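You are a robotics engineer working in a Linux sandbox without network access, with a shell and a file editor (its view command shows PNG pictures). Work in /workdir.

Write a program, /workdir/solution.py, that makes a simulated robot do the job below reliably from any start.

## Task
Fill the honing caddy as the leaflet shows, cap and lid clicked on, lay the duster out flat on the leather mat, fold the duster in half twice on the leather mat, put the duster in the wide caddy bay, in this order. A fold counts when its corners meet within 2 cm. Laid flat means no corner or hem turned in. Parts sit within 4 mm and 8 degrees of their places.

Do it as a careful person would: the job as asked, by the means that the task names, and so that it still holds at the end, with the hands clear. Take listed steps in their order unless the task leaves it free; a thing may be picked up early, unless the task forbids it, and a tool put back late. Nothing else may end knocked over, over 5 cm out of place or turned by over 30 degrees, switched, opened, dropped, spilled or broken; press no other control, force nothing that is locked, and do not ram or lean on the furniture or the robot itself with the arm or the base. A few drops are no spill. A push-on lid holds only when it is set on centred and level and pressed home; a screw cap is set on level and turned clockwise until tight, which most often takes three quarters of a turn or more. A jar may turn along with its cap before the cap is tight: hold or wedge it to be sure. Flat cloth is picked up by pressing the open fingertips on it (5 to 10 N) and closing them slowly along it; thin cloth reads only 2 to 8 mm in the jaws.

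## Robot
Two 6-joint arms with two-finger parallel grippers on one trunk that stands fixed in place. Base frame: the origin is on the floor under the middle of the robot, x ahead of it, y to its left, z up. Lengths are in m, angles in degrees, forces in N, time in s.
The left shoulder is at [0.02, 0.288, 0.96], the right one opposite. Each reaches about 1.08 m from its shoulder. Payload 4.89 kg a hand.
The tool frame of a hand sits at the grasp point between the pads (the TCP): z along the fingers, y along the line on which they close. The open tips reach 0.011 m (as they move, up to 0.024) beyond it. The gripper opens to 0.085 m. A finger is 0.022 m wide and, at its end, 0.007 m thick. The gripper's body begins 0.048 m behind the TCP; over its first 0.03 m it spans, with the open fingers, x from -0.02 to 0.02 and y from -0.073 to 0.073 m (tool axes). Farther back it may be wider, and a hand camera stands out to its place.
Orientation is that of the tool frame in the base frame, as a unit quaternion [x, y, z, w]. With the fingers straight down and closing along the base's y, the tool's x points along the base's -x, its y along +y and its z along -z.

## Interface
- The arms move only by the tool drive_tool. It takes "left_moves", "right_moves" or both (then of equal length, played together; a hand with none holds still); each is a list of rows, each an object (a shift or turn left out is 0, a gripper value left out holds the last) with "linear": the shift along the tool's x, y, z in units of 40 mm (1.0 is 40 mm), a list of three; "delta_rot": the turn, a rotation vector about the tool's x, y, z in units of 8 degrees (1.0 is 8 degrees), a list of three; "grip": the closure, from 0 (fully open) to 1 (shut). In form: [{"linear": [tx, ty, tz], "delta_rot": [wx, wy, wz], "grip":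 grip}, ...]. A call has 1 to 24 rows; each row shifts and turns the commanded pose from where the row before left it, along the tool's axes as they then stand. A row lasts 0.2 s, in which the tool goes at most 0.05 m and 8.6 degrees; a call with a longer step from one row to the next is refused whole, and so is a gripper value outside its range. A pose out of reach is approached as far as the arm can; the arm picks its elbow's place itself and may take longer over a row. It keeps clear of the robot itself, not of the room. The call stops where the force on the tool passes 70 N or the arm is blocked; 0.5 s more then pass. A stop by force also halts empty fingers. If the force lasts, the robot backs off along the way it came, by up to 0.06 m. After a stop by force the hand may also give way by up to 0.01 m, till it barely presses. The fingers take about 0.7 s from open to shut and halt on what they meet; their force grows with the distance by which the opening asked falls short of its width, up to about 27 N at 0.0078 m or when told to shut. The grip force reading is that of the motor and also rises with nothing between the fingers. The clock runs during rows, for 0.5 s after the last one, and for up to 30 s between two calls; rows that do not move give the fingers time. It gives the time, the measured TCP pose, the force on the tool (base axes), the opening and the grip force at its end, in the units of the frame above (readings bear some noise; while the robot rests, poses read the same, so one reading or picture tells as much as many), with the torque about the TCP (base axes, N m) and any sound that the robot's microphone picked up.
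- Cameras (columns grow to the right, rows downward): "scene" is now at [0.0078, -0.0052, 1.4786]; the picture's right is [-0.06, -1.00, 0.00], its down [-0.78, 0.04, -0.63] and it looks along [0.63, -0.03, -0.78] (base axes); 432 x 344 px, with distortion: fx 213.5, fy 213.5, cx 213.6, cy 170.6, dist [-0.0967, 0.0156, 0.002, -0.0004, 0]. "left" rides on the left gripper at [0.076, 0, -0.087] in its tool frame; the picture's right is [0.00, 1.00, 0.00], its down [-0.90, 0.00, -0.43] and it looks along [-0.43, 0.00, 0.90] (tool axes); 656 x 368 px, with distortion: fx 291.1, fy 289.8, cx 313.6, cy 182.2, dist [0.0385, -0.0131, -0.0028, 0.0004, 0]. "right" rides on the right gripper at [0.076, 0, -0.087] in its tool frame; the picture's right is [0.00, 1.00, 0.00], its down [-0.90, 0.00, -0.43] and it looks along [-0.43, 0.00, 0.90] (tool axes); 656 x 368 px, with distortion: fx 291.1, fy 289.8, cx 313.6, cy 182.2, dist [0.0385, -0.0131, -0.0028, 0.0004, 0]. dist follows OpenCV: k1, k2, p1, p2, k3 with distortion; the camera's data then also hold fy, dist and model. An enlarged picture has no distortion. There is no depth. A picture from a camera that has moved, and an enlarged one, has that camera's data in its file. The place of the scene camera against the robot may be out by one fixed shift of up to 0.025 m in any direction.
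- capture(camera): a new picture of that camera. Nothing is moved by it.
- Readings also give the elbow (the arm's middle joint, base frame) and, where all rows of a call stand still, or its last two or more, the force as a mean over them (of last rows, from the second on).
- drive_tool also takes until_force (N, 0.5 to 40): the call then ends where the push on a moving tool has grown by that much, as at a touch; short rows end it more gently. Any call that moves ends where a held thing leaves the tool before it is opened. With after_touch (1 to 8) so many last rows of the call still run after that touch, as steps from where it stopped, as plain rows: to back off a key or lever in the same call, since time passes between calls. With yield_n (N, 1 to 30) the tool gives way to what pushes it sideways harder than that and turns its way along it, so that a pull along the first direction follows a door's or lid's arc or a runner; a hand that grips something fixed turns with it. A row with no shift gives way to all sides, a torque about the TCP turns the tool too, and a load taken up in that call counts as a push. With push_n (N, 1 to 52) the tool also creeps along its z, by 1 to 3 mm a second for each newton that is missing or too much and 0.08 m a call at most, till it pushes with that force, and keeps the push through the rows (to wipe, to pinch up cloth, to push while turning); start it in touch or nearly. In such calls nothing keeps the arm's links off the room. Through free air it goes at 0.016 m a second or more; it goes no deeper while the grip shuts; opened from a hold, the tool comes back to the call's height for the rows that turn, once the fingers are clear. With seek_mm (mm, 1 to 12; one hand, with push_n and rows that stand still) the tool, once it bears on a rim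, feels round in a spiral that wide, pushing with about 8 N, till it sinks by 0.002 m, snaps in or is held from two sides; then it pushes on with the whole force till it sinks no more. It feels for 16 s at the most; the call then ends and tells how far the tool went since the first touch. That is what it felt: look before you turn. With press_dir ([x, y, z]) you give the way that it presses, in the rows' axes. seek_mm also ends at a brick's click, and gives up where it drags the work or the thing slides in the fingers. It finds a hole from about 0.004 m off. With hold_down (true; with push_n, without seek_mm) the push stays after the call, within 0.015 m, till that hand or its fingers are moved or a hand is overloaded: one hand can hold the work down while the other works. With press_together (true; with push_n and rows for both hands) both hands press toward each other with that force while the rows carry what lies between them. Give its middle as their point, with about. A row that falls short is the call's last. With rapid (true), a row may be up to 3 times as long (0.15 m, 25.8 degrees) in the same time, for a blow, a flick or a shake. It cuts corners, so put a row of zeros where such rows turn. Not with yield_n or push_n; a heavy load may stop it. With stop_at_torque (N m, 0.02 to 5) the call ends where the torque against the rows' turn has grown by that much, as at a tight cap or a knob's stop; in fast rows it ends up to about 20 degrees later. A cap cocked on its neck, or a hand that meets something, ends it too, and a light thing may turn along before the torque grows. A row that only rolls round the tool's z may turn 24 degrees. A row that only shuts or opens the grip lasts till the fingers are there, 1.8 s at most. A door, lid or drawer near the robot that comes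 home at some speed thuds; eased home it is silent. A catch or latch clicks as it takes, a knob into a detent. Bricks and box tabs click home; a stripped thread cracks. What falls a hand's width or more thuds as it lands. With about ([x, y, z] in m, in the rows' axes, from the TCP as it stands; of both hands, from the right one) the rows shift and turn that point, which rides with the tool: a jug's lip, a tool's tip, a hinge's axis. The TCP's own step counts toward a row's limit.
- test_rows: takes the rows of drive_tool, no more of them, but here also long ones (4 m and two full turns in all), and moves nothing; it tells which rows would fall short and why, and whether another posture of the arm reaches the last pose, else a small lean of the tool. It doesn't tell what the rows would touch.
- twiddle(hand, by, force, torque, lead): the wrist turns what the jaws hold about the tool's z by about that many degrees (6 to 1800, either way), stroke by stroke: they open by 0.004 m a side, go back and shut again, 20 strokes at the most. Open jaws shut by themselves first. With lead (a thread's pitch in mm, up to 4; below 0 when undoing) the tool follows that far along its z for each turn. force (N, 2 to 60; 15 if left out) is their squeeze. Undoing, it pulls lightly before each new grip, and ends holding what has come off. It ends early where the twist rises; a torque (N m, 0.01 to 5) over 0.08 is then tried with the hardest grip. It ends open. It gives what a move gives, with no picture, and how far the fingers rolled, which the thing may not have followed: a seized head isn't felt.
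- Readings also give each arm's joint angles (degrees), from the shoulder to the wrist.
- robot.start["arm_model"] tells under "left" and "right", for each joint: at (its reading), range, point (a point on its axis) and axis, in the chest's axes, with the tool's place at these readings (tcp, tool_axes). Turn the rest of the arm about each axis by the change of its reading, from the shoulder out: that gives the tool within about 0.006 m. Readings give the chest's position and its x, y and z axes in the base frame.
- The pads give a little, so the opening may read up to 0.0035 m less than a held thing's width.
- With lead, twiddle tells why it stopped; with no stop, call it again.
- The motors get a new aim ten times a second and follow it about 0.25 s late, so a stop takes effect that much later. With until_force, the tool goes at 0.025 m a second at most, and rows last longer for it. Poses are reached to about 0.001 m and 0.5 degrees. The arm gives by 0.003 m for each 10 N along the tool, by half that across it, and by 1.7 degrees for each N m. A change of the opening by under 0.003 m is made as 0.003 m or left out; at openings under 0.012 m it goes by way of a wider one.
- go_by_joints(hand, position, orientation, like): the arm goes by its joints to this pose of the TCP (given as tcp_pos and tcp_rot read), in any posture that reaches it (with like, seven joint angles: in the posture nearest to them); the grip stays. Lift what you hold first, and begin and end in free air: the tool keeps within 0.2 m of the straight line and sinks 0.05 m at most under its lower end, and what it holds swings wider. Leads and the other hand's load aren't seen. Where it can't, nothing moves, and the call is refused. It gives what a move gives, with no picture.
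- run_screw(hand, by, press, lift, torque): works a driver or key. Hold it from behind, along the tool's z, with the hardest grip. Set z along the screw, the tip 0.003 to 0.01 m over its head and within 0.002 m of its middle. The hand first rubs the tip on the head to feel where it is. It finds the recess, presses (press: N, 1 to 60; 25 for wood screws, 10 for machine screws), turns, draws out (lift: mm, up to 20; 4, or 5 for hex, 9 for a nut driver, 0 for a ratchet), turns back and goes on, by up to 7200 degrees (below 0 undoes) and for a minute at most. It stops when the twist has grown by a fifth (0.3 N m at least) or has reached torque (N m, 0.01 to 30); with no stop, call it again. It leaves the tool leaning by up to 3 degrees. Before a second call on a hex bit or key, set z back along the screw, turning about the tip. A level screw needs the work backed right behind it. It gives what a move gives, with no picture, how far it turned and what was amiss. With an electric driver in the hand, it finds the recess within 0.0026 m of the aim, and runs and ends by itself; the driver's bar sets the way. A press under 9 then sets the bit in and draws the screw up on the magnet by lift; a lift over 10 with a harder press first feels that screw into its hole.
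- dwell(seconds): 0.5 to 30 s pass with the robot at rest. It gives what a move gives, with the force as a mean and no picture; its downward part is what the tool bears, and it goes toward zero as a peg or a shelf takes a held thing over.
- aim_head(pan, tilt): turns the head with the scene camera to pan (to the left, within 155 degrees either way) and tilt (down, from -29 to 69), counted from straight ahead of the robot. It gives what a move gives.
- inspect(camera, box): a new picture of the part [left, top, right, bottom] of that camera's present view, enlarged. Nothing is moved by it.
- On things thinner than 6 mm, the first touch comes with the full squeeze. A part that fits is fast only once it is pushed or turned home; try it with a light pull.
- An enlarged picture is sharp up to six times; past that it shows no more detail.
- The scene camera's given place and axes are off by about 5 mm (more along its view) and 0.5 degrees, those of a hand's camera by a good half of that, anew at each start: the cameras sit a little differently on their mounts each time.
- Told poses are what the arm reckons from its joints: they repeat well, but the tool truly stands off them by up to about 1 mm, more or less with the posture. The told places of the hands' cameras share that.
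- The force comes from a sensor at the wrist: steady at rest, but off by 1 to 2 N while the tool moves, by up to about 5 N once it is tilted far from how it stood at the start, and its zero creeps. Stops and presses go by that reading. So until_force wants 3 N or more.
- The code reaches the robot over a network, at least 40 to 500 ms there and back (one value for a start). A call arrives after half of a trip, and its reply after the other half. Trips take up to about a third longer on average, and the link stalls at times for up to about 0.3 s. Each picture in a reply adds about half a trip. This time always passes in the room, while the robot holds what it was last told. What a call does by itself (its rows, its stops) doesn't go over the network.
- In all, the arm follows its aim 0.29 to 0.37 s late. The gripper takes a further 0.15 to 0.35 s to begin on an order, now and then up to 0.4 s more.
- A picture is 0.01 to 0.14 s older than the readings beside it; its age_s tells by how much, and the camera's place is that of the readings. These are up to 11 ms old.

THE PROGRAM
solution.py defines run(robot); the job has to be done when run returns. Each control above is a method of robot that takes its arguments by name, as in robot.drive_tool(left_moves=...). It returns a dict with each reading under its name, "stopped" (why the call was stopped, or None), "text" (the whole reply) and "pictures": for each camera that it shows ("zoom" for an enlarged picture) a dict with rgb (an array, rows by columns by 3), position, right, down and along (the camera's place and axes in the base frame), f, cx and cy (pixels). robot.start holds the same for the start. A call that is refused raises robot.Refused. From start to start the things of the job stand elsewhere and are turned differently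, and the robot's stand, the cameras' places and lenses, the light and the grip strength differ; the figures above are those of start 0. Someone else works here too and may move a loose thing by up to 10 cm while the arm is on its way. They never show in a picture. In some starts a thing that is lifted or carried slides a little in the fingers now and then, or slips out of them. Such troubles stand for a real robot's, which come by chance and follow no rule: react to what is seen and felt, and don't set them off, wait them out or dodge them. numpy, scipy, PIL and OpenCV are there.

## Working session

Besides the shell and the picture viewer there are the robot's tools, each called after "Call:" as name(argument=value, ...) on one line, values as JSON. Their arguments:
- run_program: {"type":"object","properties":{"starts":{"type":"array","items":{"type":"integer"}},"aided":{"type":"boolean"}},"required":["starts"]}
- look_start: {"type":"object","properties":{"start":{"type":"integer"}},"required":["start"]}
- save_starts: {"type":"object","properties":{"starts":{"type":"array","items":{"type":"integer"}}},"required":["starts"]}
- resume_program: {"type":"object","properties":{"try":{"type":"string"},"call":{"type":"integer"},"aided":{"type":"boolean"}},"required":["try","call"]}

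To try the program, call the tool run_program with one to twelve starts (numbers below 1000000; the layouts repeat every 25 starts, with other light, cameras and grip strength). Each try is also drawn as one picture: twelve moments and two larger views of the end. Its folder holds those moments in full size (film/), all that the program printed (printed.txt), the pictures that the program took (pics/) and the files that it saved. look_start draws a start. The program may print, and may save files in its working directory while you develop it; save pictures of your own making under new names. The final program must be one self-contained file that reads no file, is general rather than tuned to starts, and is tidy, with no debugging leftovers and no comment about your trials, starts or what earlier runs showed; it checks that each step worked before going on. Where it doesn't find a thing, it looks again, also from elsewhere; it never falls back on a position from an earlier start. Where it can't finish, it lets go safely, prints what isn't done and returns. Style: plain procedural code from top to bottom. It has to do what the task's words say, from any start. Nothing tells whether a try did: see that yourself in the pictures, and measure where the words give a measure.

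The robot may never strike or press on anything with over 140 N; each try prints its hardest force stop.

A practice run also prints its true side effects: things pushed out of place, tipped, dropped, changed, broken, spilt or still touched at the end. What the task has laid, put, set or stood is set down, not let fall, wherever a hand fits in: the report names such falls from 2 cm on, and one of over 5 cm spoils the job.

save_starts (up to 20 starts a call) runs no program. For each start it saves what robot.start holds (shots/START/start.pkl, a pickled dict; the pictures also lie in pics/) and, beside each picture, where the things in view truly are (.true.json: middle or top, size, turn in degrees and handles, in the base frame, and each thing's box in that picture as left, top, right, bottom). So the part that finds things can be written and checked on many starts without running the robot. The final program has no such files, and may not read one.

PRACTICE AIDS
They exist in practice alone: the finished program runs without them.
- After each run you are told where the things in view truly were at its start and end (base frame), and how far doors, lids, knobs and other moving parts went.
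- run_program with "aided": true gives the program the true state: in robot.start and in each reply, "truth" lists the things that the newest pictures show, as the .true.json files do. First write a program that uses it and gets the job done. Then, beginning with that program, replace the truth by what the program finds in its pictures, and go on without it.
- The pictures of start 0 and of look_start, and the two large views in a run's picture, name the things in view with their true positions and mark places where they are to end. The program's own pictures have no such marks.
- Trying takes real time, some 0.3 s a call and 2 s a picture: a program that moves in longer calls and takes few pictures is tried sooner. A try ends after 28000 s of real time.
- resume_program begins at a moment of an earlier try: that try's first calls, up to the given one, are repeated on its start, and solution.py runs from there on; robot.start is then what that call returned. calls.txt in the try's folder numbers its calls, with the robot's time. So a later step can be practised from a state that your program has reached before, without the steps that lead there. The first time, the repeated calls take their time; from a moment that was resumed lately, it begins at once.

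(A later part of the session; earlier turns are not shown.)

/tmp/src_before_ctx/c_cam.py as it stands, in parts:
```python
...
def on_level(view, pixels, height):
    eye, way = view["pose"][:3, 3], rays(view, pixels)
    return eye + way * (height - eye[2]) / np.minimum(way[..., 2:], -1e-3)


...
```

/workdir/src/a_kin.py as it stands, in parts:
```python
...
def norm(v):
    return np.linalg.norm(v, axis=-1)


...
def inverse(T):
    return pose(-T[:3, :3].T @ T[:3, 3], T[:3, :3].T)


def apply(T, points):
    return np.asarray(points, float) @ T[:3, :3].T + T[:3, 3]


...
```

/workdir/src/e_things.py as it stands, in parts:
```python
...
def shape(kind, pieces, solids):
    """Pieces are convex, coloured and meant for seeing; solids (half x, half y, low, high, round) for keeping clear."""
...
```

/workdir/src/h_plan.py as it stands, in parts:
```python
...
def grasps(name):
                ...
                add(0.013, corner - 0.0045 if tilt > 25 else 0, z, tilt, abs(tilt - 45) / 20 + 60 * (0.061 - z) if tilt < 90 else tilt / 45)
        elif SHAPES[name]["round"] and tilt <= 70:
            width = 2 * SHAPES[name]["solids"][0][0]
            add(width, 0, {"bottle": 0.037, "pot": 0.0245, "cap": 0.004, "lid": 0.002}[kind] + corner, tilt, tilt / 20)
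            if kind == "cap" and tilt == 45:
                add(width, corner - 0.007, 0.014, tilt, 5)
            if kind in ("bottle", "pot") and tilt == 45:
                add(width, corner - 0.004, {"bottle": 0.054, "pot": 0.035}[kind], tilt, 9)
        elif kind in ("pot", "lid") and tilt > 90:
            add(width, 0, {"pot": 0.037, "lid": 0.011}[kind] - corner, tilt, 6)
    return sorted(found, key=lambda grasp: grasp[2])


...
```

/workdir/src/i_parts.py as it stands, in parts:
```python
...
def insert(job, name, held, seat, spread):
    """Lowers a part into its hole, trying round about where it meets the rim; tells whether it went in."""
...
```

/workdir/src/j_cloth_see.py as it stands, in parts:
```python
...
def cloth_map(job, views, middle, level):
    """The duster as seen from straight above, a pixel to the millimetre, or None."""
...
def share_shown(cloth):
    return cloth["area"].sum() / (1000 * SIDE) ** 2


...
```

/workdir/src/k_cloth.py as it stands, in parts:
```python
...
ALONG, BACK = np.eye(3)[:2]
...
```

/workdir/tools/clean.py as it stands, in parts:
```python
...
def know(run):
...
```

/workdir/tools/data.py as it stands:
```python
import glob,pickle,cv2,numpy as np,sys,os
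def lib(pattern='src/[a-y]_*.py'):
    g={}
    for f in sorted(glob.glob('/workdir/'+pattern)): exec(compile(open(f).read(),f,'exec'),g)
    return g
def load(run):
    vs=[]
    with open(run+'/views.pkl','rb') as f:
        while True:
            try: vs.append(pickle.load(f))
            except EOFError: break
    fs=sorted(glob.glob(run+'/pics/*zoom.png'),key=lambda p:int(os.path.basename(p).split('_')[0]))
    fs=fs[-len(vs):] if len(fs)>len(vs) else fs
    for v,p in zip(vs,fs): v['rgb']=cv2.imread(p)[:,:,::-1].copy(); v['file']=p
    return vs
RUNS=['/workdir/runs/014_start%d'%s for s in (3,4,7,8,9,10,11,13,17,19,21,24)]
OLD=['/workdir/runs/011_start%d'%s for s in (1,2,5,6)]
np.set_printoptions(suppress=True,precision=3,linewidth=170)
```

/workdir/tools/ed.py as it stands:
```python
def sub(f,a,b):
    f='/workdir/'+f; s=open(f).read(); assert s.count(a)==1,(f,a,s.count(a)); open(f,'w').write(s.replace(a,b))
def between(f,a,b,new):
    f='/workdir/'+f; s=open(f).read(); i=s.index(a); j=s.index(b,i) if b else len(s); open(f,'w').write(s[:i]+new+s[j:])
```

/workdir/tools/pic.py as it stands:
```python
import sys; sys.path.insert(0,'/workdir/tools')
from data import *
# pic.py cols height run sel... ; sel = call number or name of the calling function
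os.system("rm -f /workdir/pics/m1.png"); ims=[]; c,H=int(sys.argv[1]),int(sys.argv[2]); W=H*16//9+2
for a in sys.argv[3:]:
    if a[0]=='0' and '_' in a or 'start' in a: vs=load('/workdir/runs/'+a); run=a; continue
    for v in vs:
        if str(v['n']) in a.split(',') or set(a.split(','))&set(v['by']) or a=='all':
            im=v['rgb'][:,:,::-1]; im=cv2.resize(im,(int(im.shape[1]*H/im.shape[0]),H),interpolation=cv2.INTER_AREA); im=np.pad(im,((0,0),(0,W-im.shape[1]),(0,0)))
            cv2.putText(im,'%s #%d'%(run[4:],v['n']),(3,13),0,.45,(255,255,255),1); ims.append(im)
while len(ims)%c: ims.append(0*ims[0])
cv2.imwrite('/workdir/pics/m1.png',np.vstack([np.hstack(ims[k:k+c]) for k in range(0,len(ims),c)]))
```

```bash
cd /workdir; python tools/f2.py 064 | grep -v 'roll\|held\|near\|down' | cut -c1-110
```

```text
064_start202 #320
   F1 [2,4,-1]       [1,1,0]       
   fold_a seen   [54,122,5]       [2,4,-1]       [3,-10,-1]     [-6,-6,1]      max 14
   fold_a seen   [52,125,5]       [4,1,-1]       [2,-6,0]       [-4,-5,1]      max 10
   stow   seen   [506,-27,9]      [9,-1,0]       [-2,-15,4]     [0,-16,4]      max 18
064_start205 #405
   F1 [2,-2,-5]      [-1,0,-2]     
   fold_a seen   [55,123,4]       [3,-5,0]       [7,-21,3]      [-1,3,3]       max 25
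   fold_a seen   [55,123,4]       [3,-5,0]       [2,-10,3]      [0,4,2]        max 14
   stow   seen   [249,-62,9]      [6,-1,0]       [0,-3,3]       [-1,3,1]       max 8
064_start209 #315
   F1 [-2,3,-5]      [2,5,-1]      
   fold_a seen   [54,120,5]       [0,0,-1]       [5,-7,-1]      [-7,8,2]       max 19
   fold_a seen   [53,121,5]       [1,-1,-1]      [1,1,1]        [-11,15,2]     max 20
   fold_a seen   [54,121,6]       [0,-1,-2]      [-4,7,-1]      [-12,15,1]     max 20
   stow   seen   [236,-71,10]     [18,-2,-1]     [-5,-4,1]      [-10,-6,1]     max 28
064_start210 #380
   F1 [3,1,-2]       [2,-1,0]      
   fold_a seen   [52,126,4]       [6,-3,0]       [6,-12,0]      [-5,0,2]       max 16
   fold_a seen   [52,126,4]       [6,-3,0]       [3,-4,0]       [-5,0,0]       max 11
   stow   seen   [239,-32,8]      [5,1,0]        [-3,-5,2]      [1,-2,2]       max 10
064_start212 #289
   F1 [2,3,-1]       [1,3,-5]      
   fold_a seen   [54,120,5]       [3,-1,-1]      [-2,-8,2]      [-4,6,2]       max 14
   fold_a seen   [54,120,5]       [3,-1,-1]      [-6,-4,2]      [-4,6,1]       max 10
   stow   seen   [224,-66,9]      [2,1,0]        [-3,-6,5]      [-2,1,1]       max 9
064_start215 #338
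   F1 [4,8,-1]       [-2,0,-2]     
   fold_a seen   [54,123,4]       [4,-1,0]       [7,-24,0]      [-10,3,3]      max 32
   fold_a seen   [54,124,4]       [4,-2,0]       [2,-10,2]      [-9,3,2]       max 17
   stow   seen   [227,-46,9]      [7,1,0]        [2,-5,2]       [-2,-7,1]      max 12
064_start218 #363
   F1 [-2,-5,-9]     [2,-3,-3]     
   fold_a seen   [54,124,7]       [1,-3,-3]      [-1,-3,1]      [-2,1,1]       max 6
   stow   seen   [232,-58,10]     [2,-2,-1]      [1,0,2]        [0,0,1]        max 3
064_start222 #304
   F1 [2,-1,0]       [2,-1,0]      
   fold_a seen   [58,121,4]       [0,0,0]        [-8,-3,4]      [-9,3,8]       max 12
   stow   seen   [230,-75,10]     [0,0,-2]       [-3,-7,4]      [-6,-4,6]      max 10
064_start223 #326
   F1 [0,-2,-5]      [3,0,-1]      
   fold_a seen   [55,127,6]       [0,-3,-2]      [3,-9,1]       [-3,0,3]       max 11
   fold_a seen   [54,127,6]       [1,-3,-2]      [-1,-1,3]      [-2,2,3]       max 7
   stow   seen   [237,-73,10]     [5,-1,-1]      [-4,1,1]       [-9,0,1]       max 14
064_start227 #317
   F1 [-1,-3,0]      [3,-3,-3]     
   fold_a seen   [57,118,4]       [-3,1,0]       [-2,-7,8]      [-10,0,2]      max 12
   stow   seen   [518,-35,9]      [2,-5,0]       [-10,2,10]     [-9,1,1]       max 17
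```

```bash
cd /workdir; cat > tools/cmaps.py <<'E'
# cmaps.py RUN: cloth maps of a clean run -> /tmp/cmaps_RUN.pkl
import sys,pickle,os
exec(open('/workdir/tools/clean.py').read())
out=[]
for d in sorted(glob.glob('/workdir/runs/%s_*'%sys.argv[1])):
    run=os.path.basename(d)
    try: job,V=know(run)
    except Exception as e: print(run,e); continue
    B=job['bench']; k=8; V=[dict(v,q=apply(inverse(B),v['pose'][:3,3]),at=apply(inverse(B),on_level(v,np.array(v['rgb'].shape[1::-1])/2,B[2,3]))) for v in V]
    while k<len(V)-1:
        a,b=V[k],V[k+1]
        if b['n']-a['n']<=3 and min(a['q'][2],b['q'][2])>.27 and norm(a['at']-b['at'])<.09 and b['q'][0]-a['q'][0]>.02:
            mid=(a['at']+b['at'])/2; c=cloth_map(job,[a,b],mid,.003)
            if c:
                s=share_shown(c); level=.013 if c['rim'].mean(0)[0]>.18 else .008 if s<.3 else .005 if s<.55 else .003
                if level>.003: c=cloth_map(job,[a,b],mid,level)
                c['shade']=c['shade'].astype(np.float32); c['creases']=c['creases'].astype(np.float32)
                out.append(dict(start=int(run.split('start')[1]),n=b['n'],act='',own=np.zeros((0,3)),c=c,ok=False,job={'bench':B,'things':job['things'],'open side':BACK}))
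            k+=1
        k+=1
pickle.dump(out,open('/tmp/maps_%s.pkl'%sys.argv[1],'wb'))
E
(OMP_NUM_THREADS=1 nohup python tools/cmaps.py 065 > /tmp/cmaps.log 2>&1 &); ls /tmp/maps_*
```

```text
/tmp/maps_050.pkl
/tmp/maps_051.pkl
/tmp/maps_056.pkl
/tmp/maps_057.pkl
/tmp/maps_058.pkl
/tmp/maps_058old.pkl
/tmp/maps_059.pkl
/tmp/maps_063.pkl
/tmp/maps_064.pkl
```

Call:
run_program(starts=[300,311,313,308], aided=true)

```text
start 300: the program ran to its end; ended at 657 s after 370 calls; force stops 0; side effects: none; picture: runs/067_start300/film.png
truly, at the start (base frame, m): honing caddy middle [0.845, -0.231, 0.755], turned -42.0 degrees; coarse bench stone middle [0.736, -0.326, 0.761], turned -47.0 degrees; coarse slip stone middle [0.796, -0.433, 0.746], turned 0.0 degrees; medium bench stone middle [0.613, -0.2, 0.761], turned -38.0 degrees; medium slip stone middle [0.698, -0.377, 0.746], turned -135.0 degrees; fine bench stone middle [0.939, -0.603, 0.761], turned -161.0 degrees; fine slip stone middle [0.623, -0.312, 0.746], turned -135.0 degrees; brass wire brush middle [0.87, -0.542, 0.746], turned -129.0 degrees; honing oil bottle middle [1.028, -0.412, 0.79], turned 98.0 degrees; polishing paste pot middle [1.102, -0.459, 0.764], turned 71.0 degrees; nozzle cap middle [0.577, -0.114, 0.754], turned -62.0 degrees; paste pot lid middle [0.487, -0.163, 0.746], turned 53.0 degrees; duster middle [0.421, -0.048, 0.754], its own corners [[0.529, -0.089, 0.749], [0.482, -0.117, 0.744], [0.306, -0.001, 0.741], [0.477, 0.046, 0.741]], 41% lying open; leather mat top [0.651, 0.092, 0.743], turned -45.0 degrees; wide caddy bay top [0.79, -0.182, 0.748], turned -42.0 degrees
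truly, at the end (base frame, m): honing caddy middle [0.845, -0.231, 0.755], turned -42.0 degrees; coarse bench stone middle [0.9, -0.314, 0.769], turned -42.0 degrees; coarse slip stone middle [0.888, -0.247, 0.785], turned -41.0 degrees; medium bench stone middle [0.879, -0.338, 0.769], turned -42.0 degrees; medium slip stone middle [0.915, -0.273, 0.785], turned -42.0 degrees; fine bench stone middle [0.859, -0.361, 0.769], turned 138.0 degrees; fine slip stone middle [0.942, -0.297, 0.785], turned -42.0 degrees; brass wire brush middle [0.969, -0.321, 0.802], turned 47.0 degrees; honing oil bottle middle [0.933, -0.217, 0.798], turned 152.0 degrees; polishing paste pot middle [0.989, -0.266, 0.772], turned 117.0 degrees; nozzle cap middle [0.577, -0.114, 0.754], turned -62.0 degrees; paste pot lid middle [0.494, -0.198, 0.746], turned 113.0 degrees; duster middle [0.421, -0.048, 0.754], its own corners [[0.529, -0.089, 0.749], [0.482, -0.117, 0.744], [0.306, -0.001, 0.741], [0.477, 0.046, 0.741]], 41% lying open; leather mat top [0.651, 0.092, 0.743], turned -45.0 degrees; wide caddy bay top [0.79, -0.182, 0.748], turned -42.0 degrees; yoke wing nut middle [1.167, -0.658, 0.886], turned -45.0 degrees
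 run
    try: (globals().get('experiment') or _run)(robot)
         ~~~~~~~~~~~~~~~~~~~~~~~~~~~~~~~~~~~~~^^^^^^^
  File "solution.py", line 2187, in experiment
    print(fill_caddy(job))
          ~~~~~~~~~~^^^^^
  File "solution.py", line 1400, in fill_caddy
    if not seat_part(job, name):
           ~~~~~~~~~^^^^^^^^^^^
  File "solution.py", line 2134, in g
    try: r = f(*a, **k)
             ~^^^^^^^^^
  File "solution.py", line 1331, in seat_part
    plan, to_seat = plan_step(job, name)
                    ~~~~~~~~~^^^^^^^^^^^
  File "solution.py", line 2176, in plan_step
    if _n[0] > 6: raise RuntimeError('enough')
                  ^^^^^^^^^^^^^^^^^^^^^^^^^^^^
RuntimeError: enough

calls 370 real 1054 cpu 40

start 311: the program ran to its end; ended at 399 s after 259 calls; force stops 0; side effects: none; picture: runs/067_start311/film.png
truly, at the start (base frame, m): honing caddy middle [0.821, -0.231, 0.755], turned -49.0 degrees; coarse bench stone middle [0.493, -0.235, 0.761], turned -40.0 degrees; coarse slip stone middle [0.815, -0.481, 0.746], turned -135.0 degrees; medium bench stone middle [0.658, -0.284, 0.761], turned -31.0 degrees; medium slip stone middle [0.701, -0.416, 0.746], turned -135.0 degrees; fine bench stone middle [0.748, -0.381, 0.761], turned -60.0 degrees; fine slip stone middle [0.608, -0.299, 0.746], turned 0.0 degrees; brass wire brush middle [0.898, -0.546, 0.746], turned -152.0 degrees; honing oil bottle middle [0.984, -0.411, 0.79], turned 106.0 degrees; polishing paste pot middle [1.078, -0.456, 0.764], turned 125.0 degrees; nozzle cap middle [0.617, -0.135, 0.754], turned -137.0 degrees; paste pot lid middle [0.533, -0.185, 0.746], turned 18.0 degrees; duster middle [0.415, -0.044, 0.756], its own corners [[0.51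, -0.093, 0.754], [0.453, -0.107, 0.746], [0.275, -0.004, 0.742], [0.494, 0.047, 0.744]], 44% lying open; leather mat top [0.651, 0.092, 0.743], turned -45.0 degrees; wide caddy bay top [0.772, -0.176, 0.748], turned -49.0 degrees
truly, at the end (base frame, m): honing caddy middle [0.821, -0.231, 0.755], turned -49.0 degrees; coarse bench stone middle [0.868, -0.32, 0.769], turned -49.0 degrees; coarse slip stone middle [0.862, -0.252, 0.785], turned -49.0 degrees; medium bench stone middle [0.843, -0.34, 0.769], turned -48.0 degrees; medium slip stone middle [0.886, -0.278, 0.785], turned -49.0 degrees; fine bench stone middle [0.82, -0.362, 0.769], turned -48.0 degrees; fine slip stone middle [0.91, -0.307, 0.785], turned -48.0 degrees; brass wire brush middle [0.934, -0.335, 0.802], turned 41.0 degrees; honing oil bottle middle [0.911, -0.227, 0.798], turned 158.0 degrees; polishing paste pot middle [0.96, -0.282, 0.772], turned 54.0 degrees; nozzle cap middle [0.617, -0.135, 0.754], turned -137.0 degrees; paste pot lid middle [0.508, -0.194, 0.746], turned -21.0 degrees; duster middle [0.415, -0.044, 0.756], its own corners [[0.51, -0.093, 0.754], [0.453, -0.107, 0.746], [0.275, -0.004, 0.742], [0.494, 0.047, 0.744]], 44% lying open; leather mat top [0.651, 0.092, 0.743], turned -45.0 degrees; wide caddy bay top [0.772, -0.176, 0.748], turned -49.0 degrees
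 run
    try: (globals().get('experiment') or _run)(robot)
         ~~~~~~~~~~~~~~~~~~~~~~~~~~~~~~~~~~~~~^^^^^^^
  File "solution.py", line 2187, in experiment
    print(fill_caddy(job))
          ~~~~~~~~~~^^^^^
  File "solution.py", line 1400, in fill_caddy
    if not seat_part(job, name):
           ~~~~~~~~~^^^^^^^^^^^
  File "solution.py", line 2134, in g
    try: r = f(*a, **k)
             ~^^^^^^^^^
  File "solution.py", line 1331, in seat_part
    plan, to_seat = plan_step(job, name)
                    ~~~~~~~~~^^^^^^^^^^^
  File "solution.py", line 2176, in plan_step
    if _n[0] > 6: raise RuntimeError('enough')
                  ^^^^^^^^^^^^^^^^^^^^^^^^^^^^
RuntimeError: enough

calls 259 real 707 cpu 28

start 313: the program ran to its end; ended at 372 s after 240 calls; force stops 0; side effects: none; picture: runs/067_start313/film.png
truly, at the start (base frame, m): honing caddy middle [0.832, -0.305, 0.755], turned -46.0 degrees; coarse bench stone middle [0.728, -0.407, 0.761], turned -35.0 degrees; coarse slip stone middle [0.78, -0.553, 0.746], turned 0.0 degrees; medium bench stone middle [0.619, -0.315, 0.761], turned -62.0 degrees; medium slip stone middle [0.697, -0.487, 0.746], turned -135.0 degrees; fine bench stone middle [0.929, -0.658, 0.761], turned 23.0 degrees; fine slip stone middle [0.592, -0.369, 0.746], turned 0.0 degrees; brass wire brush middle [0.856, -0.596, 0.746], turned -150.0 degrees; honing oil bottle middle [1.01, -0.445, 0.79], turned 79.0 degrees; polishing paste pot middle [1.114, -0.439, 0.764], turned 141.0 degrees; nozzle cap middle [0.544, -0.188, 0.754], turned -105.0 degrees; paste pot lid middle [0.472, -0.234, 0.746], turned -147.0 degrees; duster middle [0.411, -0.122, 0.756], its own corners [[0.515,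 -0.157, 0.741], [0.457, -0.202, 0.744], [0.289, -0.079, 0.741], [0.465, -0.052, 0.741]], 37% lying open; leather mat top [0.651, 0.021, 0.743], turned -45.0 degrees; wide caddy bay top [0.781, -0.252, 0.748], turned -46.0 degrees
truly, at the end (base frame, m): honing caddy middle [0.832, -0.305, 0.755], turned -46.0 degrees; coarse bench stone middle [0.882, -0.391, 0.769], turned -46.0 degrees; coarse slip stone middle [0.874, -0.323, 0.785], turned -45.0 degrees; medium bench stone middle [0.86, -0.412, 0.769], turned -46.0 degrees; medium slip stone middle [0.899, -0.349, 0.785], turned -46.0 degrees; fine bench stone middle [0.838, -0.434, 0.769], turned -46.0 degrees; fine slip stone middle [0.926, -0.376, 0.785], turned -46.0 degrees; brass wire brush middle [0.951, -0.402, 0.802], turned 44.0 degrees; honing oil bottle middle [0.922, -0.297, 0.798], turned 136.0 degrees; polishing paste pot middle [0.974, -0.349, 0.772], turned 113.0 degrees; nozzle cap middle [0.544, -0.188, 0.754], turned -105.0 degrees; paste pot lid middle [0.509, -0.282, 0.746], turned -23.0 degrees; duster middle [0.411, -0.122, 0.756], its own corners [[0.515, -0.157, 0.741], [0.457, -0.202, 0.744], [0.289, -0.079, 0.741], [0.465, -0.052, 0.741]], 37% lying open; leather mat top [0.651, 0.021, 0.743], turned -45.0 degrees; wide caddy bay top [0.781, -0.252, 0.748], turned -46.0 degrees; yoke wing nut middle [1.167, -0.729, 0.886], turned -45.0 degrees
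 run
    try: (globals().get('experiment') or _run)(robot)
         ~~~~~~~~~~~~~~~~~~~~~~~~~~~~~~~~~~~~~^^^^^^^
  File "solution.py", line 2187, in experiment
    print(fill_caddy(job))
          ~~~~~~~~~~^^^^^
  File "solution.py", line 1400, in fill_caddy
    if not seat_part(job, name):
           ~~~~~~~~~^^^^^^^^^^^
  File "solution.py", line 2134, in g
    try: r = f(*a, **k)
             ~^^^^^^^^^
  File "solution.py", line 1331, in seat_part
    plan, to_seat = plan_step(job, name)
                    ~~~~~~~~~^^^^^^^^^^^
  File "solution.py", line 2176, in plan_step
    if _n[0] > 6: raise RuntimeError('enough')
                  ^^^^^^^^^^^^^^^^^^^^^^^^^^^^
RuntimeError: enough

calls 240 real 665 cpu 29

start 308: the program ran to its end; ended at 360 s after 220 calls; force stops 0; side effects: none; picture: runs/067_start308/film.png
truly, at the start (base frame, m): honing caddy middle [0.818, -0.24, 0.755], turned -45.0 degrees; coarse bench stone middle [0.735, -0.384, 0.761], turned -43.0 degrees; coarse slip stone middle [0.831, -0.477, 0.746], turned 0.0 degrees; medium bench stone middle [0.576, -0.134, 0.761], turned -111.0 degrees; medium slip stone middle [0.701, -0.432, 0.746], turned 45.0 degrees; fine bench stone middle [0.784, -0.54, 0.761], turned -48.0 degrees; fine slip stone middle [0.625, -0.262, 0.746], turned 0.0 degrees; brass wire brush middle [0.948, -0.444, 0.746], turned -134.0 degrees; honing oil bottle middle [1.019, -0.524, 0.79], turned 46.0 degrees; polishing paste pot middle [1.086, -0.441, 0.764], turned -119.0 degrees; nozzle cap middle [0.675, -0.309, 0.754], turned -111.0 degrees; paste pot lid middle [0.535, -0.237, 0.746], turned 152.0 degrees; duster middle [0.387, -0.039, 0.754], its own corners [[0.498,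 -0.07, 0.752], [0.438, -0.119, 0.741], [0.253, -0.055, 0.729], [0.415, 0.081, 0.741]], 45% lying open; leather mat top [0.651, 0.092, 0.743], turned -45.0 degrees; wide caddy bay top [0.766, -0.188, 0.748], turned -45.0 degrees
truly, at the end (base frame, m): honing caddy middle [0.818, -0.24, 0.755], turned -45.0 degrees; coarse bench stone middle [0.87, -0.326, 0.769], turned -45.0 degrees; coarse slip stone middle [0.859, -0.258, 0.785], turned -45.0 degrees; medium bench stone middle [0.848, -0.348, 0.769], turned 135.0 degrees; medium slip stone middle [0.885, -0.284, 0.785], turned -45.0 degrees; fine bench stone middle [0.826, -0.37, 0.769], turned -45.0 degrees; fine slip stone middle [0.912, -0.31, 0.785], turned -45.0 degrees; brass wire brush middle [0.938, -0.335, 0.802], turned 44.0 degrees; honing oil bottle middle [0.908, -0.229, 0.798], turned 101.0 degrees; polishing paste pot middle [0.961, -0.282, 0.772], turned 176.0 degrees; nozzle cap middle [0.908, -0.229, 0.842], turned -107.0 degrees; paste pot lid middle [0.961, -0.282, 0.795], turned -142.0 degrees; duster middle [0.387, -0.039, 0.754], its own corners [[0.498, -0.07, 0.752], [0.438, -0.119, 0.741], [0.253, -0.055, 0.729], [0.415, 0.081, 0.741]], 45% lying open; leather mat top [0.651, 0.092, 0.743], turned -45.0 degrees; wide caddy bay top [0.766, -0.188, 0.748], turned -45.0 degrees; honing caddy leaflet middle [1.016, -0.112, 0.873], turned -48.0 degrees
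True
calls 220 real 647 cpu 26
```

```bash
cd /workdir; for s in 300 311 313 308; do echo == $s; grep FLIP runs/067_start$s/log.txt; sed -n '/> seat_part lid/,$p' runs/067_start$s/log.txt | grep -v 'caddy_by_dots\|survey\|find_caddy\|g8[45]' | cut -c1-150 | head -22; done; python - <<'E'
import sys; sys.path.insert(0,'/workdir/tools')
from data import *
a=[]
for s in (300,311,313,308):
    n=[v['n'] for v in load('/workdir/runs/067_start%d'%s) if 'bottle' in v['job']['seated'] and v['by'][0] in('seen_close','carry')][:4]; a+=['067_start%d'%s,','.join(map(str,n))]
os.system('python tools/pic.py 4 200 '+' '.join(a))
E
```

```text
== 300
#39 FLIP lid True 180
#319 > seat_part lid
#319  < plan_step True cost 3.5 22/b140/r-2 -> 22/b37/r-60 
#319  > take lid
#320   . 576.8 {'rapid': True} r8 [ 490.7 -200.2  826.4] F[ 1.  -0.7  1.9] g59.2/0.0 
#321  < take None 
#321  < plan_step False cost 2.5 75/b79/r6 -> 55/b140/r9 
#321  > take lid
#322   . 581.1 {'rapid': True} r11 [ 505.9 -202.4  819.5] F[-0.3  0.4 -0.9] g59.2/0.1 
#324   . 582.8 {} r1 [ 503.8 -203.4  809.3] F[ 0.2  0.9 -0.2] g59.2/0.0 
#325   . 585.8 {'until_force': 5} r11 [ 504.5 -203.5  769.3] F[-0.3  0.  -0.5] g59.2/0.1 !! stopped in row 11 (right hand): touch
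#326   . 587.1 {} r2 [ 504.4 -203.5  769.4] F[-0.4  0.3 -0.8] g59.2/0.0 
#327   . 588.9 {} r4 [ 504.4 -203.5  819.6] F[ 0.1  0.4 -0.9] g59.2/0.0 
#327  < take None 
#328   . 590.2 {} r2 [ 505.  -203.6  891. ] F[-0.7  0.1 -1.3] g59.2/0.0 
#336  < find_parts missing [] 
#336  < plan_step True cost 3.5 22/b139/r-2 -> 22/b37/r-59 
#336  > take lid
#337   . 605.3 {'rapid': True} r11 [ 493.2 -198.7  824.9] F[ 1.2 -1.   1.6] g59.2/0.1 
#338  < take None 
#338  < plan_step False cost 2.5 75/b82/r7 -> 55/b140/r9 
#338  > take lid
#339   . 609.4 {'rapid': True} r11 [ 504.7 -203.6  819.1] F[-0.7  1.  -1. ] g59.2/0.0 
== 311
#38 FLIP lid True 180
#211 > seat_part lid
#211  < plan_step True cost 2.3 12/b99/r2 -> 12/b43/r-37 
#211  > take lid
#212   . 332.3 {'rapid': True} r8 [610.9  -3.8 826.5] F[-0.6  0.9  0.9] g59.0/0.0 
#213  < take None 
#213  < plan_step False cost 7.1 45/b46/r17 -> 45/b86/r0 
#213  > take lid
#214   . 335.6 {'rapid': True} r7 [621.8  -4.  826. ] F[0.4 0.1 0.4] g59.0/0.0 
#216   . 336.7 {} r1 [618.5  -3.9 816.1] F[0.6 0.  0.7] g59.0/0.0 
#217   . 339.6 {'until_force': 5} r11 [618.7  -4.6 766.3] F[0.1 0.  0.9] g59.0/0.0 
#218   . 341.9 {} r2 [618.8  -4.6 766.4] F[0.  0.  0.5] g45.7/24.5 
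#219   . 343.4 {} r4 [618.4  -5.  815.7] F[0.3 0.3 0.1] g45.7/25.1 
#219  < take ok 
#220  . 345.6 {} r7 [ 517.  -192.8  804.7] F[ 0.2  0.3 -0.1] g45.7/25.1 
#220  > set_down
#221   . 348.7 {'until_force': 3} r24 [ 517.8 -192.5  763.4] F[ 0.3 -0.1  1.9] g45.7/25.1 !! stopped in row 13 (right hand): touch
#221  < set_down None 
#222  . 349.6 {} r1 [ 517.7 -192.5  763.5] F[ 0.  -0.4  0.5] g45.7/24.0 
#223  . 351.1 {} r2 [ 516.7 -192.4  763.4] F[ 0.  -0.3 -0.1] g50.8/0.1 
#224  . 352.8 {} r5 [ 516.9 -192.6  824.1] F[ 0.2 -0.1 -0.3] g50.8/0.1 
#225  fit lie_there lid [-0.7 -0.1 -0.8] [-0. -0. -0.] match 1.00 seen 1.00
#225  < plan_step False cost 3.7 75/b82/r8 -> 55/b140/r11 
== 313
#39 FLIP lid True 180
#189 > seat_part lid
#189  < plan_step True cost 2.7 12/b136/r1 -> 12/b40/r-39 
#189  > take lid
#190   . 308.3 {'rapid': True} r8 [ 508.4 -279.3  824.1] F[0.5 0.8 0.5] g59.6/0.2 
#191  < take None 
#191  < plan_step False cost 3.9 75/b80/r5 -> 55/b145/r1 
#191  > take lid
#192   . 311.7 {'rapid': True} r10 [ 518.8 -286.3  818.4] F[-2.3 -0.2 -2.9] g59.6/0.1 
#194   . 312.8 {} r1 [ 518.7 -285.3  807.8] F[-1.9  0.2 -2.2] g59.6/0.0 
#195   . 315.3 {'until_force': 5} r10 [ 517.9 -285.9  770.1] F[-1.9  0.3 -2.2] g59.6/0.1 !! stopped in row 10 (right hand): touch
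#196   . 316.4 {} r2 [ 517.9 -285.9  770.2] F[-1.2  0.6 -2.2] g59.6/0.2 
#197   . 317.8 {} r4 [ 518.1 -286.3  819.4] F[-2.2 -0.3 -2.8] g59.6/0.0 
#197  < take None 
#198   . 318.9 {} r2 [ 518.2 -285.8  890.8] F[-2.3  0.6 -2.8] g59.6/0.1 
#206  < find_parts missing [] 
#206  < plan_step True cost 2.7 12/b136/r2 -> 12/b40/r-39 
#206  > take lid
#207   . 331.0 {'rapid': True} r10 [ 510.2 -278.   823.9] F[ 0.9  0.6 -0.3] g59.2/0.1 
#208  < take None 
#208  < plan_step False cost 3.9 75/b80/r5 -> 55/b145/r1 
#208  > take lid
#209   . 334.5 {'rapid': True} r10 [ 519.  -286.7  819.1] F[-1.5 -0.3 -3.1] g59.2/0.0 
== 308
#33 FLIP lid True 0
#188 > seat_part lid
#188  < plan_step True cost 2.6 12/b128/r42 -> 12/b43/r-41 
#188  > take lid
#189   . 308.1 {'rapid': True} r8 [ 487.4 -157.2  828.2] F[0.2 0.1 0.4] g59.5/0.0 
#191   . 309.2 {} r1 [ 486.1 -157.2  815.4] F[-0.2 -0.3  0.1] g59.3/0.0 
#192   . 311.9 {'until_force': 5} r10 [ 487.1 -156.5  766.2] F[-0.6 -0.1  0.7] g59.3/0.2 
#193   . 313.9 {} r2 [ 487.1 -156.5  766.4] F[-1.  -0.2  0.3] g46.8/31.3 
#194   . 315.4 {} r4 [ 487.  -156.4  816.2] F[-0.3 -0.2 -0.3] g46.8/31.7 
#194  < take ok 
#195  . 319.3 {} r15 [ 956.8 -285.   853.7] F[-0.6 -0.8  0. ] g46.8/31.5 
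#196   fit held_as_seen lid [-0.2 -0.  -0.4] [-0. -0.  0.] match 1.00 seen 0.72
#196   fit held_as_seen lid [ 0.1  0.2 -0.7] [ 0.3 -0.4  0. ] match 1.00 seen 0.72
#196  < held_as_seen [0. 0. 0.] [0. 0. 0.]TRUE off [ 0.5  0.5 -0.5] tilt 0 
#196  fit lie_there caddy [ 0.  -0.3 -0.1] [-0.  -0.   0.1] match 1.00 seen 0.11
#196  fit lie_there coarse bench stone [0. 0. 0.] [0. 0. 0.] match 0.00 seen 0.00
#196  fit lie_there medium bench stone [0. 0. 0.] [0. 0. 0.] match 0.00 seen 0.00
#196  fit lie_there fine bench stone [0. 0. 0.] [0. 0. 0.] match 0.00 seen 0.00
#196  fit lie_there fine slip stone [ 0.1 -0.8 -0.3] [ 0.  -0.   0.1] match 0.96 seen 0.77
#196  fit lie_there medium slip stone [-0.3 -0.5  0.2] [ 0.  -0.1 -0.2] match 0.91 seen 0.69
#196  fit lie_there coarse slip stone [-0.6 -0.2  0.1] [-0.1  0.2  0.1] match 0.89 seen 0.69
#196  fit lie_there brush [ 1.1  0.9 -1.7] [-0.2 -0.  -0.4] match 0.74 seen 0.83
#196  fit lie_there pot [ 0.1 -1.  -0.6] [-0.2  0.2 -0.1] match 0.68 seen 1.06
```

View /workdir/pics/m1.png

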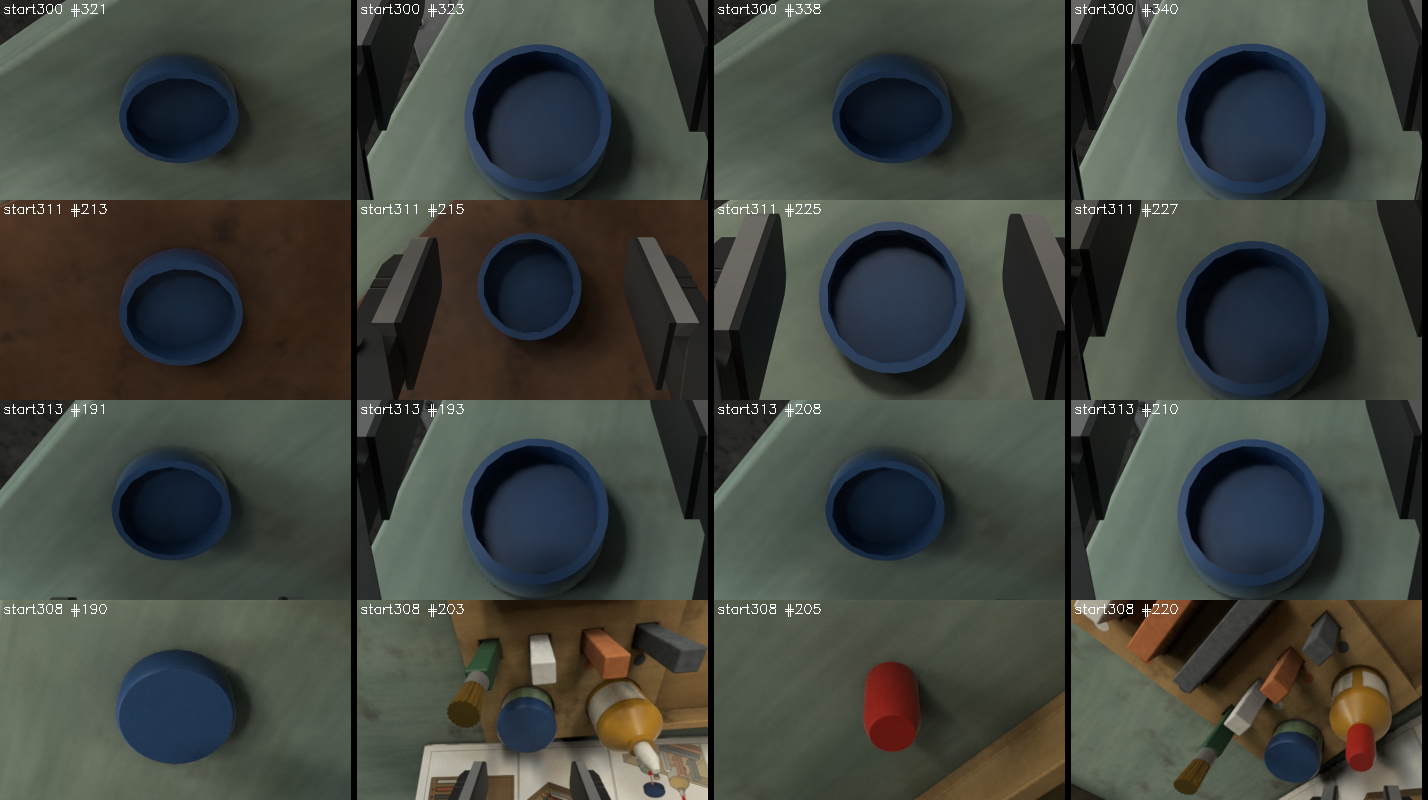

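```bash
cd /workdir; python - <<'E'
exec(open('tools/ed.py').read())
sub('src/h_plan.py','and tilt > 90:','and tilt >= 120:')
E
grep 'seat_part\|plan_step\|< take\|< insert\|left the tool\|travel failed\|missing\|put_aside\|lie_there' runs/067_start300/log.txt | cut -c1-130 | sed -n 4,90p | grep -v '> seat'; cat /tmp/cmaps.log | tail -3
```

```text
#39 < find_parts missing [] 
#39  < plan_step True cost 1.0 0/b90/r43 -> 0/b50/r40 
#45  < take ok 
#49  < insert True 
#53  fit lie_there coarse bench stone [ 0.5 -0.8 -1.2] [-0.  -0.   0.2] match 0.97 seen 0.91
#53 < seat_part True 
#53  < plan_step True cost 1.3 0/b107/r46 -> 0/b57/r38 
#59  < take ok 
#64  < insert True 
#68  fit lie_there medium bench stone [ 0.5 -1.4 -1.4] [-0.  -0.1 -0. ] match 0.95 seen 0.91
#68 < seat_part True 
#68  < plan_step True cost 1.6 12/b48/r-41 -> 12/b72/r38 
#74  < take ok 
#78  < insert True 
#82  fit lie_there fine bench stone [ 0.6 -1.7 -1. ] [-0.1 -0.  -0.2] match 1.00 seen 0.88
#82 < seat_part True 
#82  > put_aside pot
#88   < take ok 
#94   fit lie_there pot [-0.6  0.2  0.8] [0.  0.2 0.1] match 0.87 seen 1.84
#94  < put_aside None 
#94  < plan_step True cost 1.5 45/b96/r39 -> 45/b66/r41 
#100  < take ok 
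#122  < insert False 
#145  < insert False 
#161  < find_parts missing [] (4s cpu)
#161  < plan_step True cost 1.5 45/b96/r38 -> 45/b66/r41 
#167  < take ok 
#189  < insert False 
#212  < insert False 
#228  < find_parts missing [] (4s cpu)
#228  < plan_step True cost 1.5 45/b96/r38 -> 45/b66/r40 
#234  < take ok 
#240  < insert True 
#244  fit lie_there fine slip stone [ 1.7 -2.1 -1.4] [0.1 0.  0.3] match 0.78 seen 0.70
#244 < seat_part True (11s cpu)
#244  < plan_step True cost 1.2 45/b68/r26 -> 45/b70/r43 
#250  < take ok 
#254  < insert True 
#258  fit lie_there medium slip stone [ 0.2 -1.8 -0.7] [-0.3  0.2 -0.5] match 0.93 seen 0.72
#258 < seat_part True 
#258  < plan_step True cost 1.4 38/b48/r34 -> 52/b75/r43 
#264  < take ok 
#270  < insert True 
#274  fit lie_there coarse slip stone [ 1.6 -1.  -0.8] [-0.1  0.1 -0.7] match 1.00 seen 0.70
#274 < seat_part True 
#274  < plan_step True cost 3.7 30/b28/r-56 -> 60/b69/r-45 
#280  < take ok 
#282  fit lie_there caddy [ 0.2 -0.2 -0.1] [-0.   0.  -0.1] match 1.00 seen 0.06
#282  fit lie_there coarse bench stone [-0.5  0.5 -0.7] [-0.  -0.   0.1] match 0.96 seen 0.41
#282  fit lie_there medium bench stone [-0.7 -0.1 -0.8] [-0.  -0.   0.2] match 1.00 seen 0.25
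#282  fit lie_there fine bench stone [0. 0. 0.] [0. 0. 0.] match 0.00 seen 0.00
#282  fit lie_there fine slip stone [-1.2  2.7 -0.8] [-0.1 -0.2  2.5] match 0.49 seen 0.61
#282  fit lie_there medium slip stone [-0.1 -0.6 -0.7] [ 0.  -0.1 -0.3] match 0.87 seen 0.61
#282  fit lie_there coarse slip stone [ 0.  -0.2 -0.7] [ 0. -0. -0.] match 0.74 seen 0.61
#284  < insert True 
#288  fit lie_there brush [ 0.5  0.3 -0.4] [-0.  -0.1  0. ] match 0.99 seen 1.12
#288  fit lie_there caddy [ 0.2 -0.4 -0.2] [-0.1 -0.  -0.1] match 1.00 seen 0.09
#288  fit lie_there coarse bench stone [-0.4  0.2 -0.4] [-0.  -0.   0.3] match 0.96 seen 0.38
#288  fit lie_there medium bench stone [0. 0. 0.] [0. 0. 0.] match 0.00 seen 0.00
#288  fit lie_there fine bench stone [0. 0. 0.] [0. 0. 0.] match 0.00 seen 0.00
#288  fit lie_there fine slip stone [ 0.7  4.2 -0.2] [0.  0.1 6.4] match 0.58 seen 0.67
#288  fit lie_there medium slip stone [-0.  -0.8 -0.4] [-0.  -0.1 -0.5] match 0.88 seen 0.67
#288  fit lie_there coarse slip stone [ 0.2 -0.5 -0.3] [ 0. -0. -0.] match 0.81 seen 0.66
#288  fit lie_there brush [ 0.5  0.3 -0.4] [-0.  -0.1  0. ] match 0.99 seen 1.12
#288 < seat_part True 
#288  < plan_step True cost 3.2 12/b122/r1 -> 12/b30/r-38 
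#294  < take ok 
#296  fit lie_there caddy [ 0.1 -0.4 -0.1] [-0.  -0.  -0.1] match 1.00 seen 0.06
#296  fit lie_there coarse bench stone [0. 0. 0.] [0. 0. 0.] match 0.00 seen 0.00
#296  fit lie_there medium bench stone [0. 0. 0.] [0. 0. 0.] match 0.00 seen 0.00
#296  fit lie_there fine bench stone [0. 0. 0.] [0. 0. 0.] match 0.00 seen 0.00
#296  fit lie_there fine slip stone [ 0.5 -0.4 -0.9] [-0.  -0.1  0. ] match 0.96 seen 0.77
#296  fit lie_there medium slip stone [ 0.2 -1.1 -0.2] [ 0.1  0.  -0.1] match 0.93 seen 0.69
#296  fit lie_there coarse slip stone [0.8 0.  0.1] [-0.   0.1  0.3] match 0.91 seen 0.70
#296  fit lie_there brush [ 0.8 -0.  -1.1] [-0.2  0.1  0.1] match 0.88 seen 0.94
#298  < insert True 
#302  fit lie_there pot [ 0.3 -0.5  1. ] [ 0.1 -0.5 -0.4] match 0.78 seen 1.42
#302  fit lie_there caddy [ 0.1 -0.4 -0. ] [-0.  -0.  -0.1] match 1.00 seen 0.11
#302  fit lie_there coarse bench stone [0. 0. 0.] [0. 0. 0.] match 0.00 seen 0.00
known True next picture 23 missing []
known True next picture 23 missing []
known True next picture 24 missing []
```

```bash
cd /workdir; sed -n '/^#100  < take/,/^#146/p' runs/067_start300/log.txt | grep -v '{} r' | sed "s/'until_force': //; s/stopped in row//" | cut -c1-150; sed -n '/^#234  < take/,/^#241/p' runs/067_start300/log.txt | cut -c1-150; grep calibrate runs/067_start300/log.txt; python tools/pic.py 3 280 067_start300 96,102,125,169,236,244
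```

```text
#100  < take ok 
#102   fit held_as_seen fine slip stone [-0.4 -1.4 -0.4] [-0.  0.  0.] match 0.79 seen 0.61
#102   fit held_as_seen fine slip stone [ 4.2 -5.2 -0.9] [-3.4 -3.4  0.1] match 0.90 seen 0.61
#102  < held_as_seen [0. 0. 0.] [0. 0. 0.]TRUE off [ 2.4 -1.1 -1.6] tilt 5 
#102  < caddy_by_dots 2 dots [-0.3  0.1 -0. ] [ 0.  0. -0.] 
#102  > insert fine slip stone
#106   . 199.6 {4} r14 [ 926.3 -283.6  841.8] F[-0.9 -0.8  1.3] g12.8/38.6 !!  6 (right hand): touch
#108   . 202.8 {4} r13 [ 925.7 -284.3  841.9] F[-0.1 -0.5  1.6] g12.8/39.1 !!  5 (right hand): touch
#110   . 206.0 {4} r13 [ 926.3 -282.9  842. ] F[-0.3 -1.   1.3] g12.8/39.3 !!  5 (right hand): touch
#112   . 209.2 {4} r13 [ 925.4 -282.9  841.8] F[-0.7 -0.6  1.5] g12.8/38.6 !!  5 (right hand): touch
#114   . 212.5 {4} r13 [ 926.8 -284.8  841.8] F[-0.1 -0.3  1.9] g12.8/38.6 !!  5 (right hand): touch
#116   . 215.6 {4} r13 [ 923.8 -284.4  842.5] F[-0.8 -1.   2.2] g12.8/39.1 !!  5 (right hand): touch
#118   . 218.8 {4} r13 [ 926.2 -281.4  842. ] F[-0.6 -1.   2.1] g12.8/38.4 !!  5 (right hand): touch
#120   . 221.9 {4} r13 [ 925.8 -286.   842.8] F[-0.5 -0.9  1.3] g12.8/39.2 !!  5 (right hand): touch
#122   . 225.2 {4} r13 [ 928.5 -283.4  842. ] F[-0.1 -1.   2.2] g12.8/38.2 !!  5 (right hand): touch
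#122  < insert False 
#125   fit held_as_seen fine slip stone [-0.1 -1.2 -0.2] [-0. -0.  0.] match 0.79 seen 0.61
#125   fit held_as_seen fine slip stone [ 4.4 -5.1 -0.8] [-2.3 -2.3  0.1] match 0.92 seen 0.61
#125  < held_as_seen [0. 0. 0.] [0. 0. 0.]TRUE off [ 1.7 -1.9 -2.5] tilt 5 
#125  < caddy_by_dots 2 dots [0.3 0.1 0. ] [ 0.  0. -0.] 
#125  > insert fine slip stone
#129   . 234.0 {4} r14 [ 926.4 -283.2  841.8] F[-0.4 -0.8  1.8] g12.8/39.0 !!  6 (right hand): touch
#131   . 237.0 {4} r13 [ 924.7 -286.2  842.6] F[-0.7 -0.3  1.5] g12.8/38.6 !!  4 (right hand): touch
#133   . 240.1 {4} r13 [ 928.  -281.6  842.4] F[-0.4 -0.7  1.8] g12.8/38.7 !!  4 (right hand): touch
#135   . 243.3 {4} r13 [ 924.1 -281.9  841.9] F[ 0.3 -0.8  2.2] g12.8/39.0 !!  6 (right hand): touch
#137   . 246.5 {4} r13 [ 928.3 -285.5  842.2] F[ 0.  -0.5  1.7] g12.8/38.7 !!  5 (right hand): touch
#139   . 249.5 {4} r12 [ 922.3 -283.9  842.6] F[-0.5 -0.7  1.7] g12.8/38.9 !!  4 (right hand): touch
#141   . 252.7 {4} r13 [ 926.4 -279.6  842.6] F[-0.5 -1.2  1.9] g12.8/38.3 !!  5 (right hand): touch
#143   . 255.8 {4} r13 [ 926.5 -288.   842.5] F[-0.2 -0.5  1.6] g12.8/39.1 !!  5 (right hand): touch
#145   . 258.8 {4} r13 [ 930.3 -283.7  842.7] F[-0.4 -0.9  2.2] g12.8/39.2 !!  4 (right hand): touch
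#145  < insert False 
#234  < take ok 
#235  . 418.3 {} r18 [ 925.8 -283.4  855.9] F[-0.1 -0.6  0.7] g12.8/38.8 
#236   fit held_as_seen fine slip stone [-0.4 -1.2 -0.3] [ 0. -0.  0.] match 0.93 seen 0.62
#236   fit held_as_seen fine slip stone [ 0.6 -1.8 -0.6] [-0.9 -0.7  0.1] match 0.97 seen 0.59
#236  < held_as_seen [0. 0. 0.] [0. 0. 0.]TRUE off [ 0.1 -0.  -1.8] tilt 0 
#236  < caddy_by_dots 2 dots [ 0.1  0.6 -0.1] [ 0.   0.  -0.1] 
#236  > insert fine slip stone
#237   . 419.9 {} r1 [ 926.9 -283.7  849.3] F[-0.5 -0.4  1.3] g12.8/38.7 
#238   . 421.1 {} r1 [ 925.9 -284.4  849.2] F[-0.3 -0.2  1.3] g12.8/38.8 
#239   . 422.6 {} r1 [ 925.8 -283.4  848.1] F[-0.6 -1.   1.2] g12.8/39.0 
#240   . 426.2 {'until_force': 4} r13 [ 926.2 -283.6  819.6] F[ 0.1 -0.4  2. ] g12.8/38.3 !! stopped in row 13 (right hand): touch
#240  < insert True 
#241  . 427.3 {} r1 [ 926.2 -283.6  819.6] F[-0.3 -0.2  1.7] g12.8/38.6 
#17  < calibrate [ 0.7  0.2 -0.1] [ 0.   0.  -0.2] z 740.9 
```

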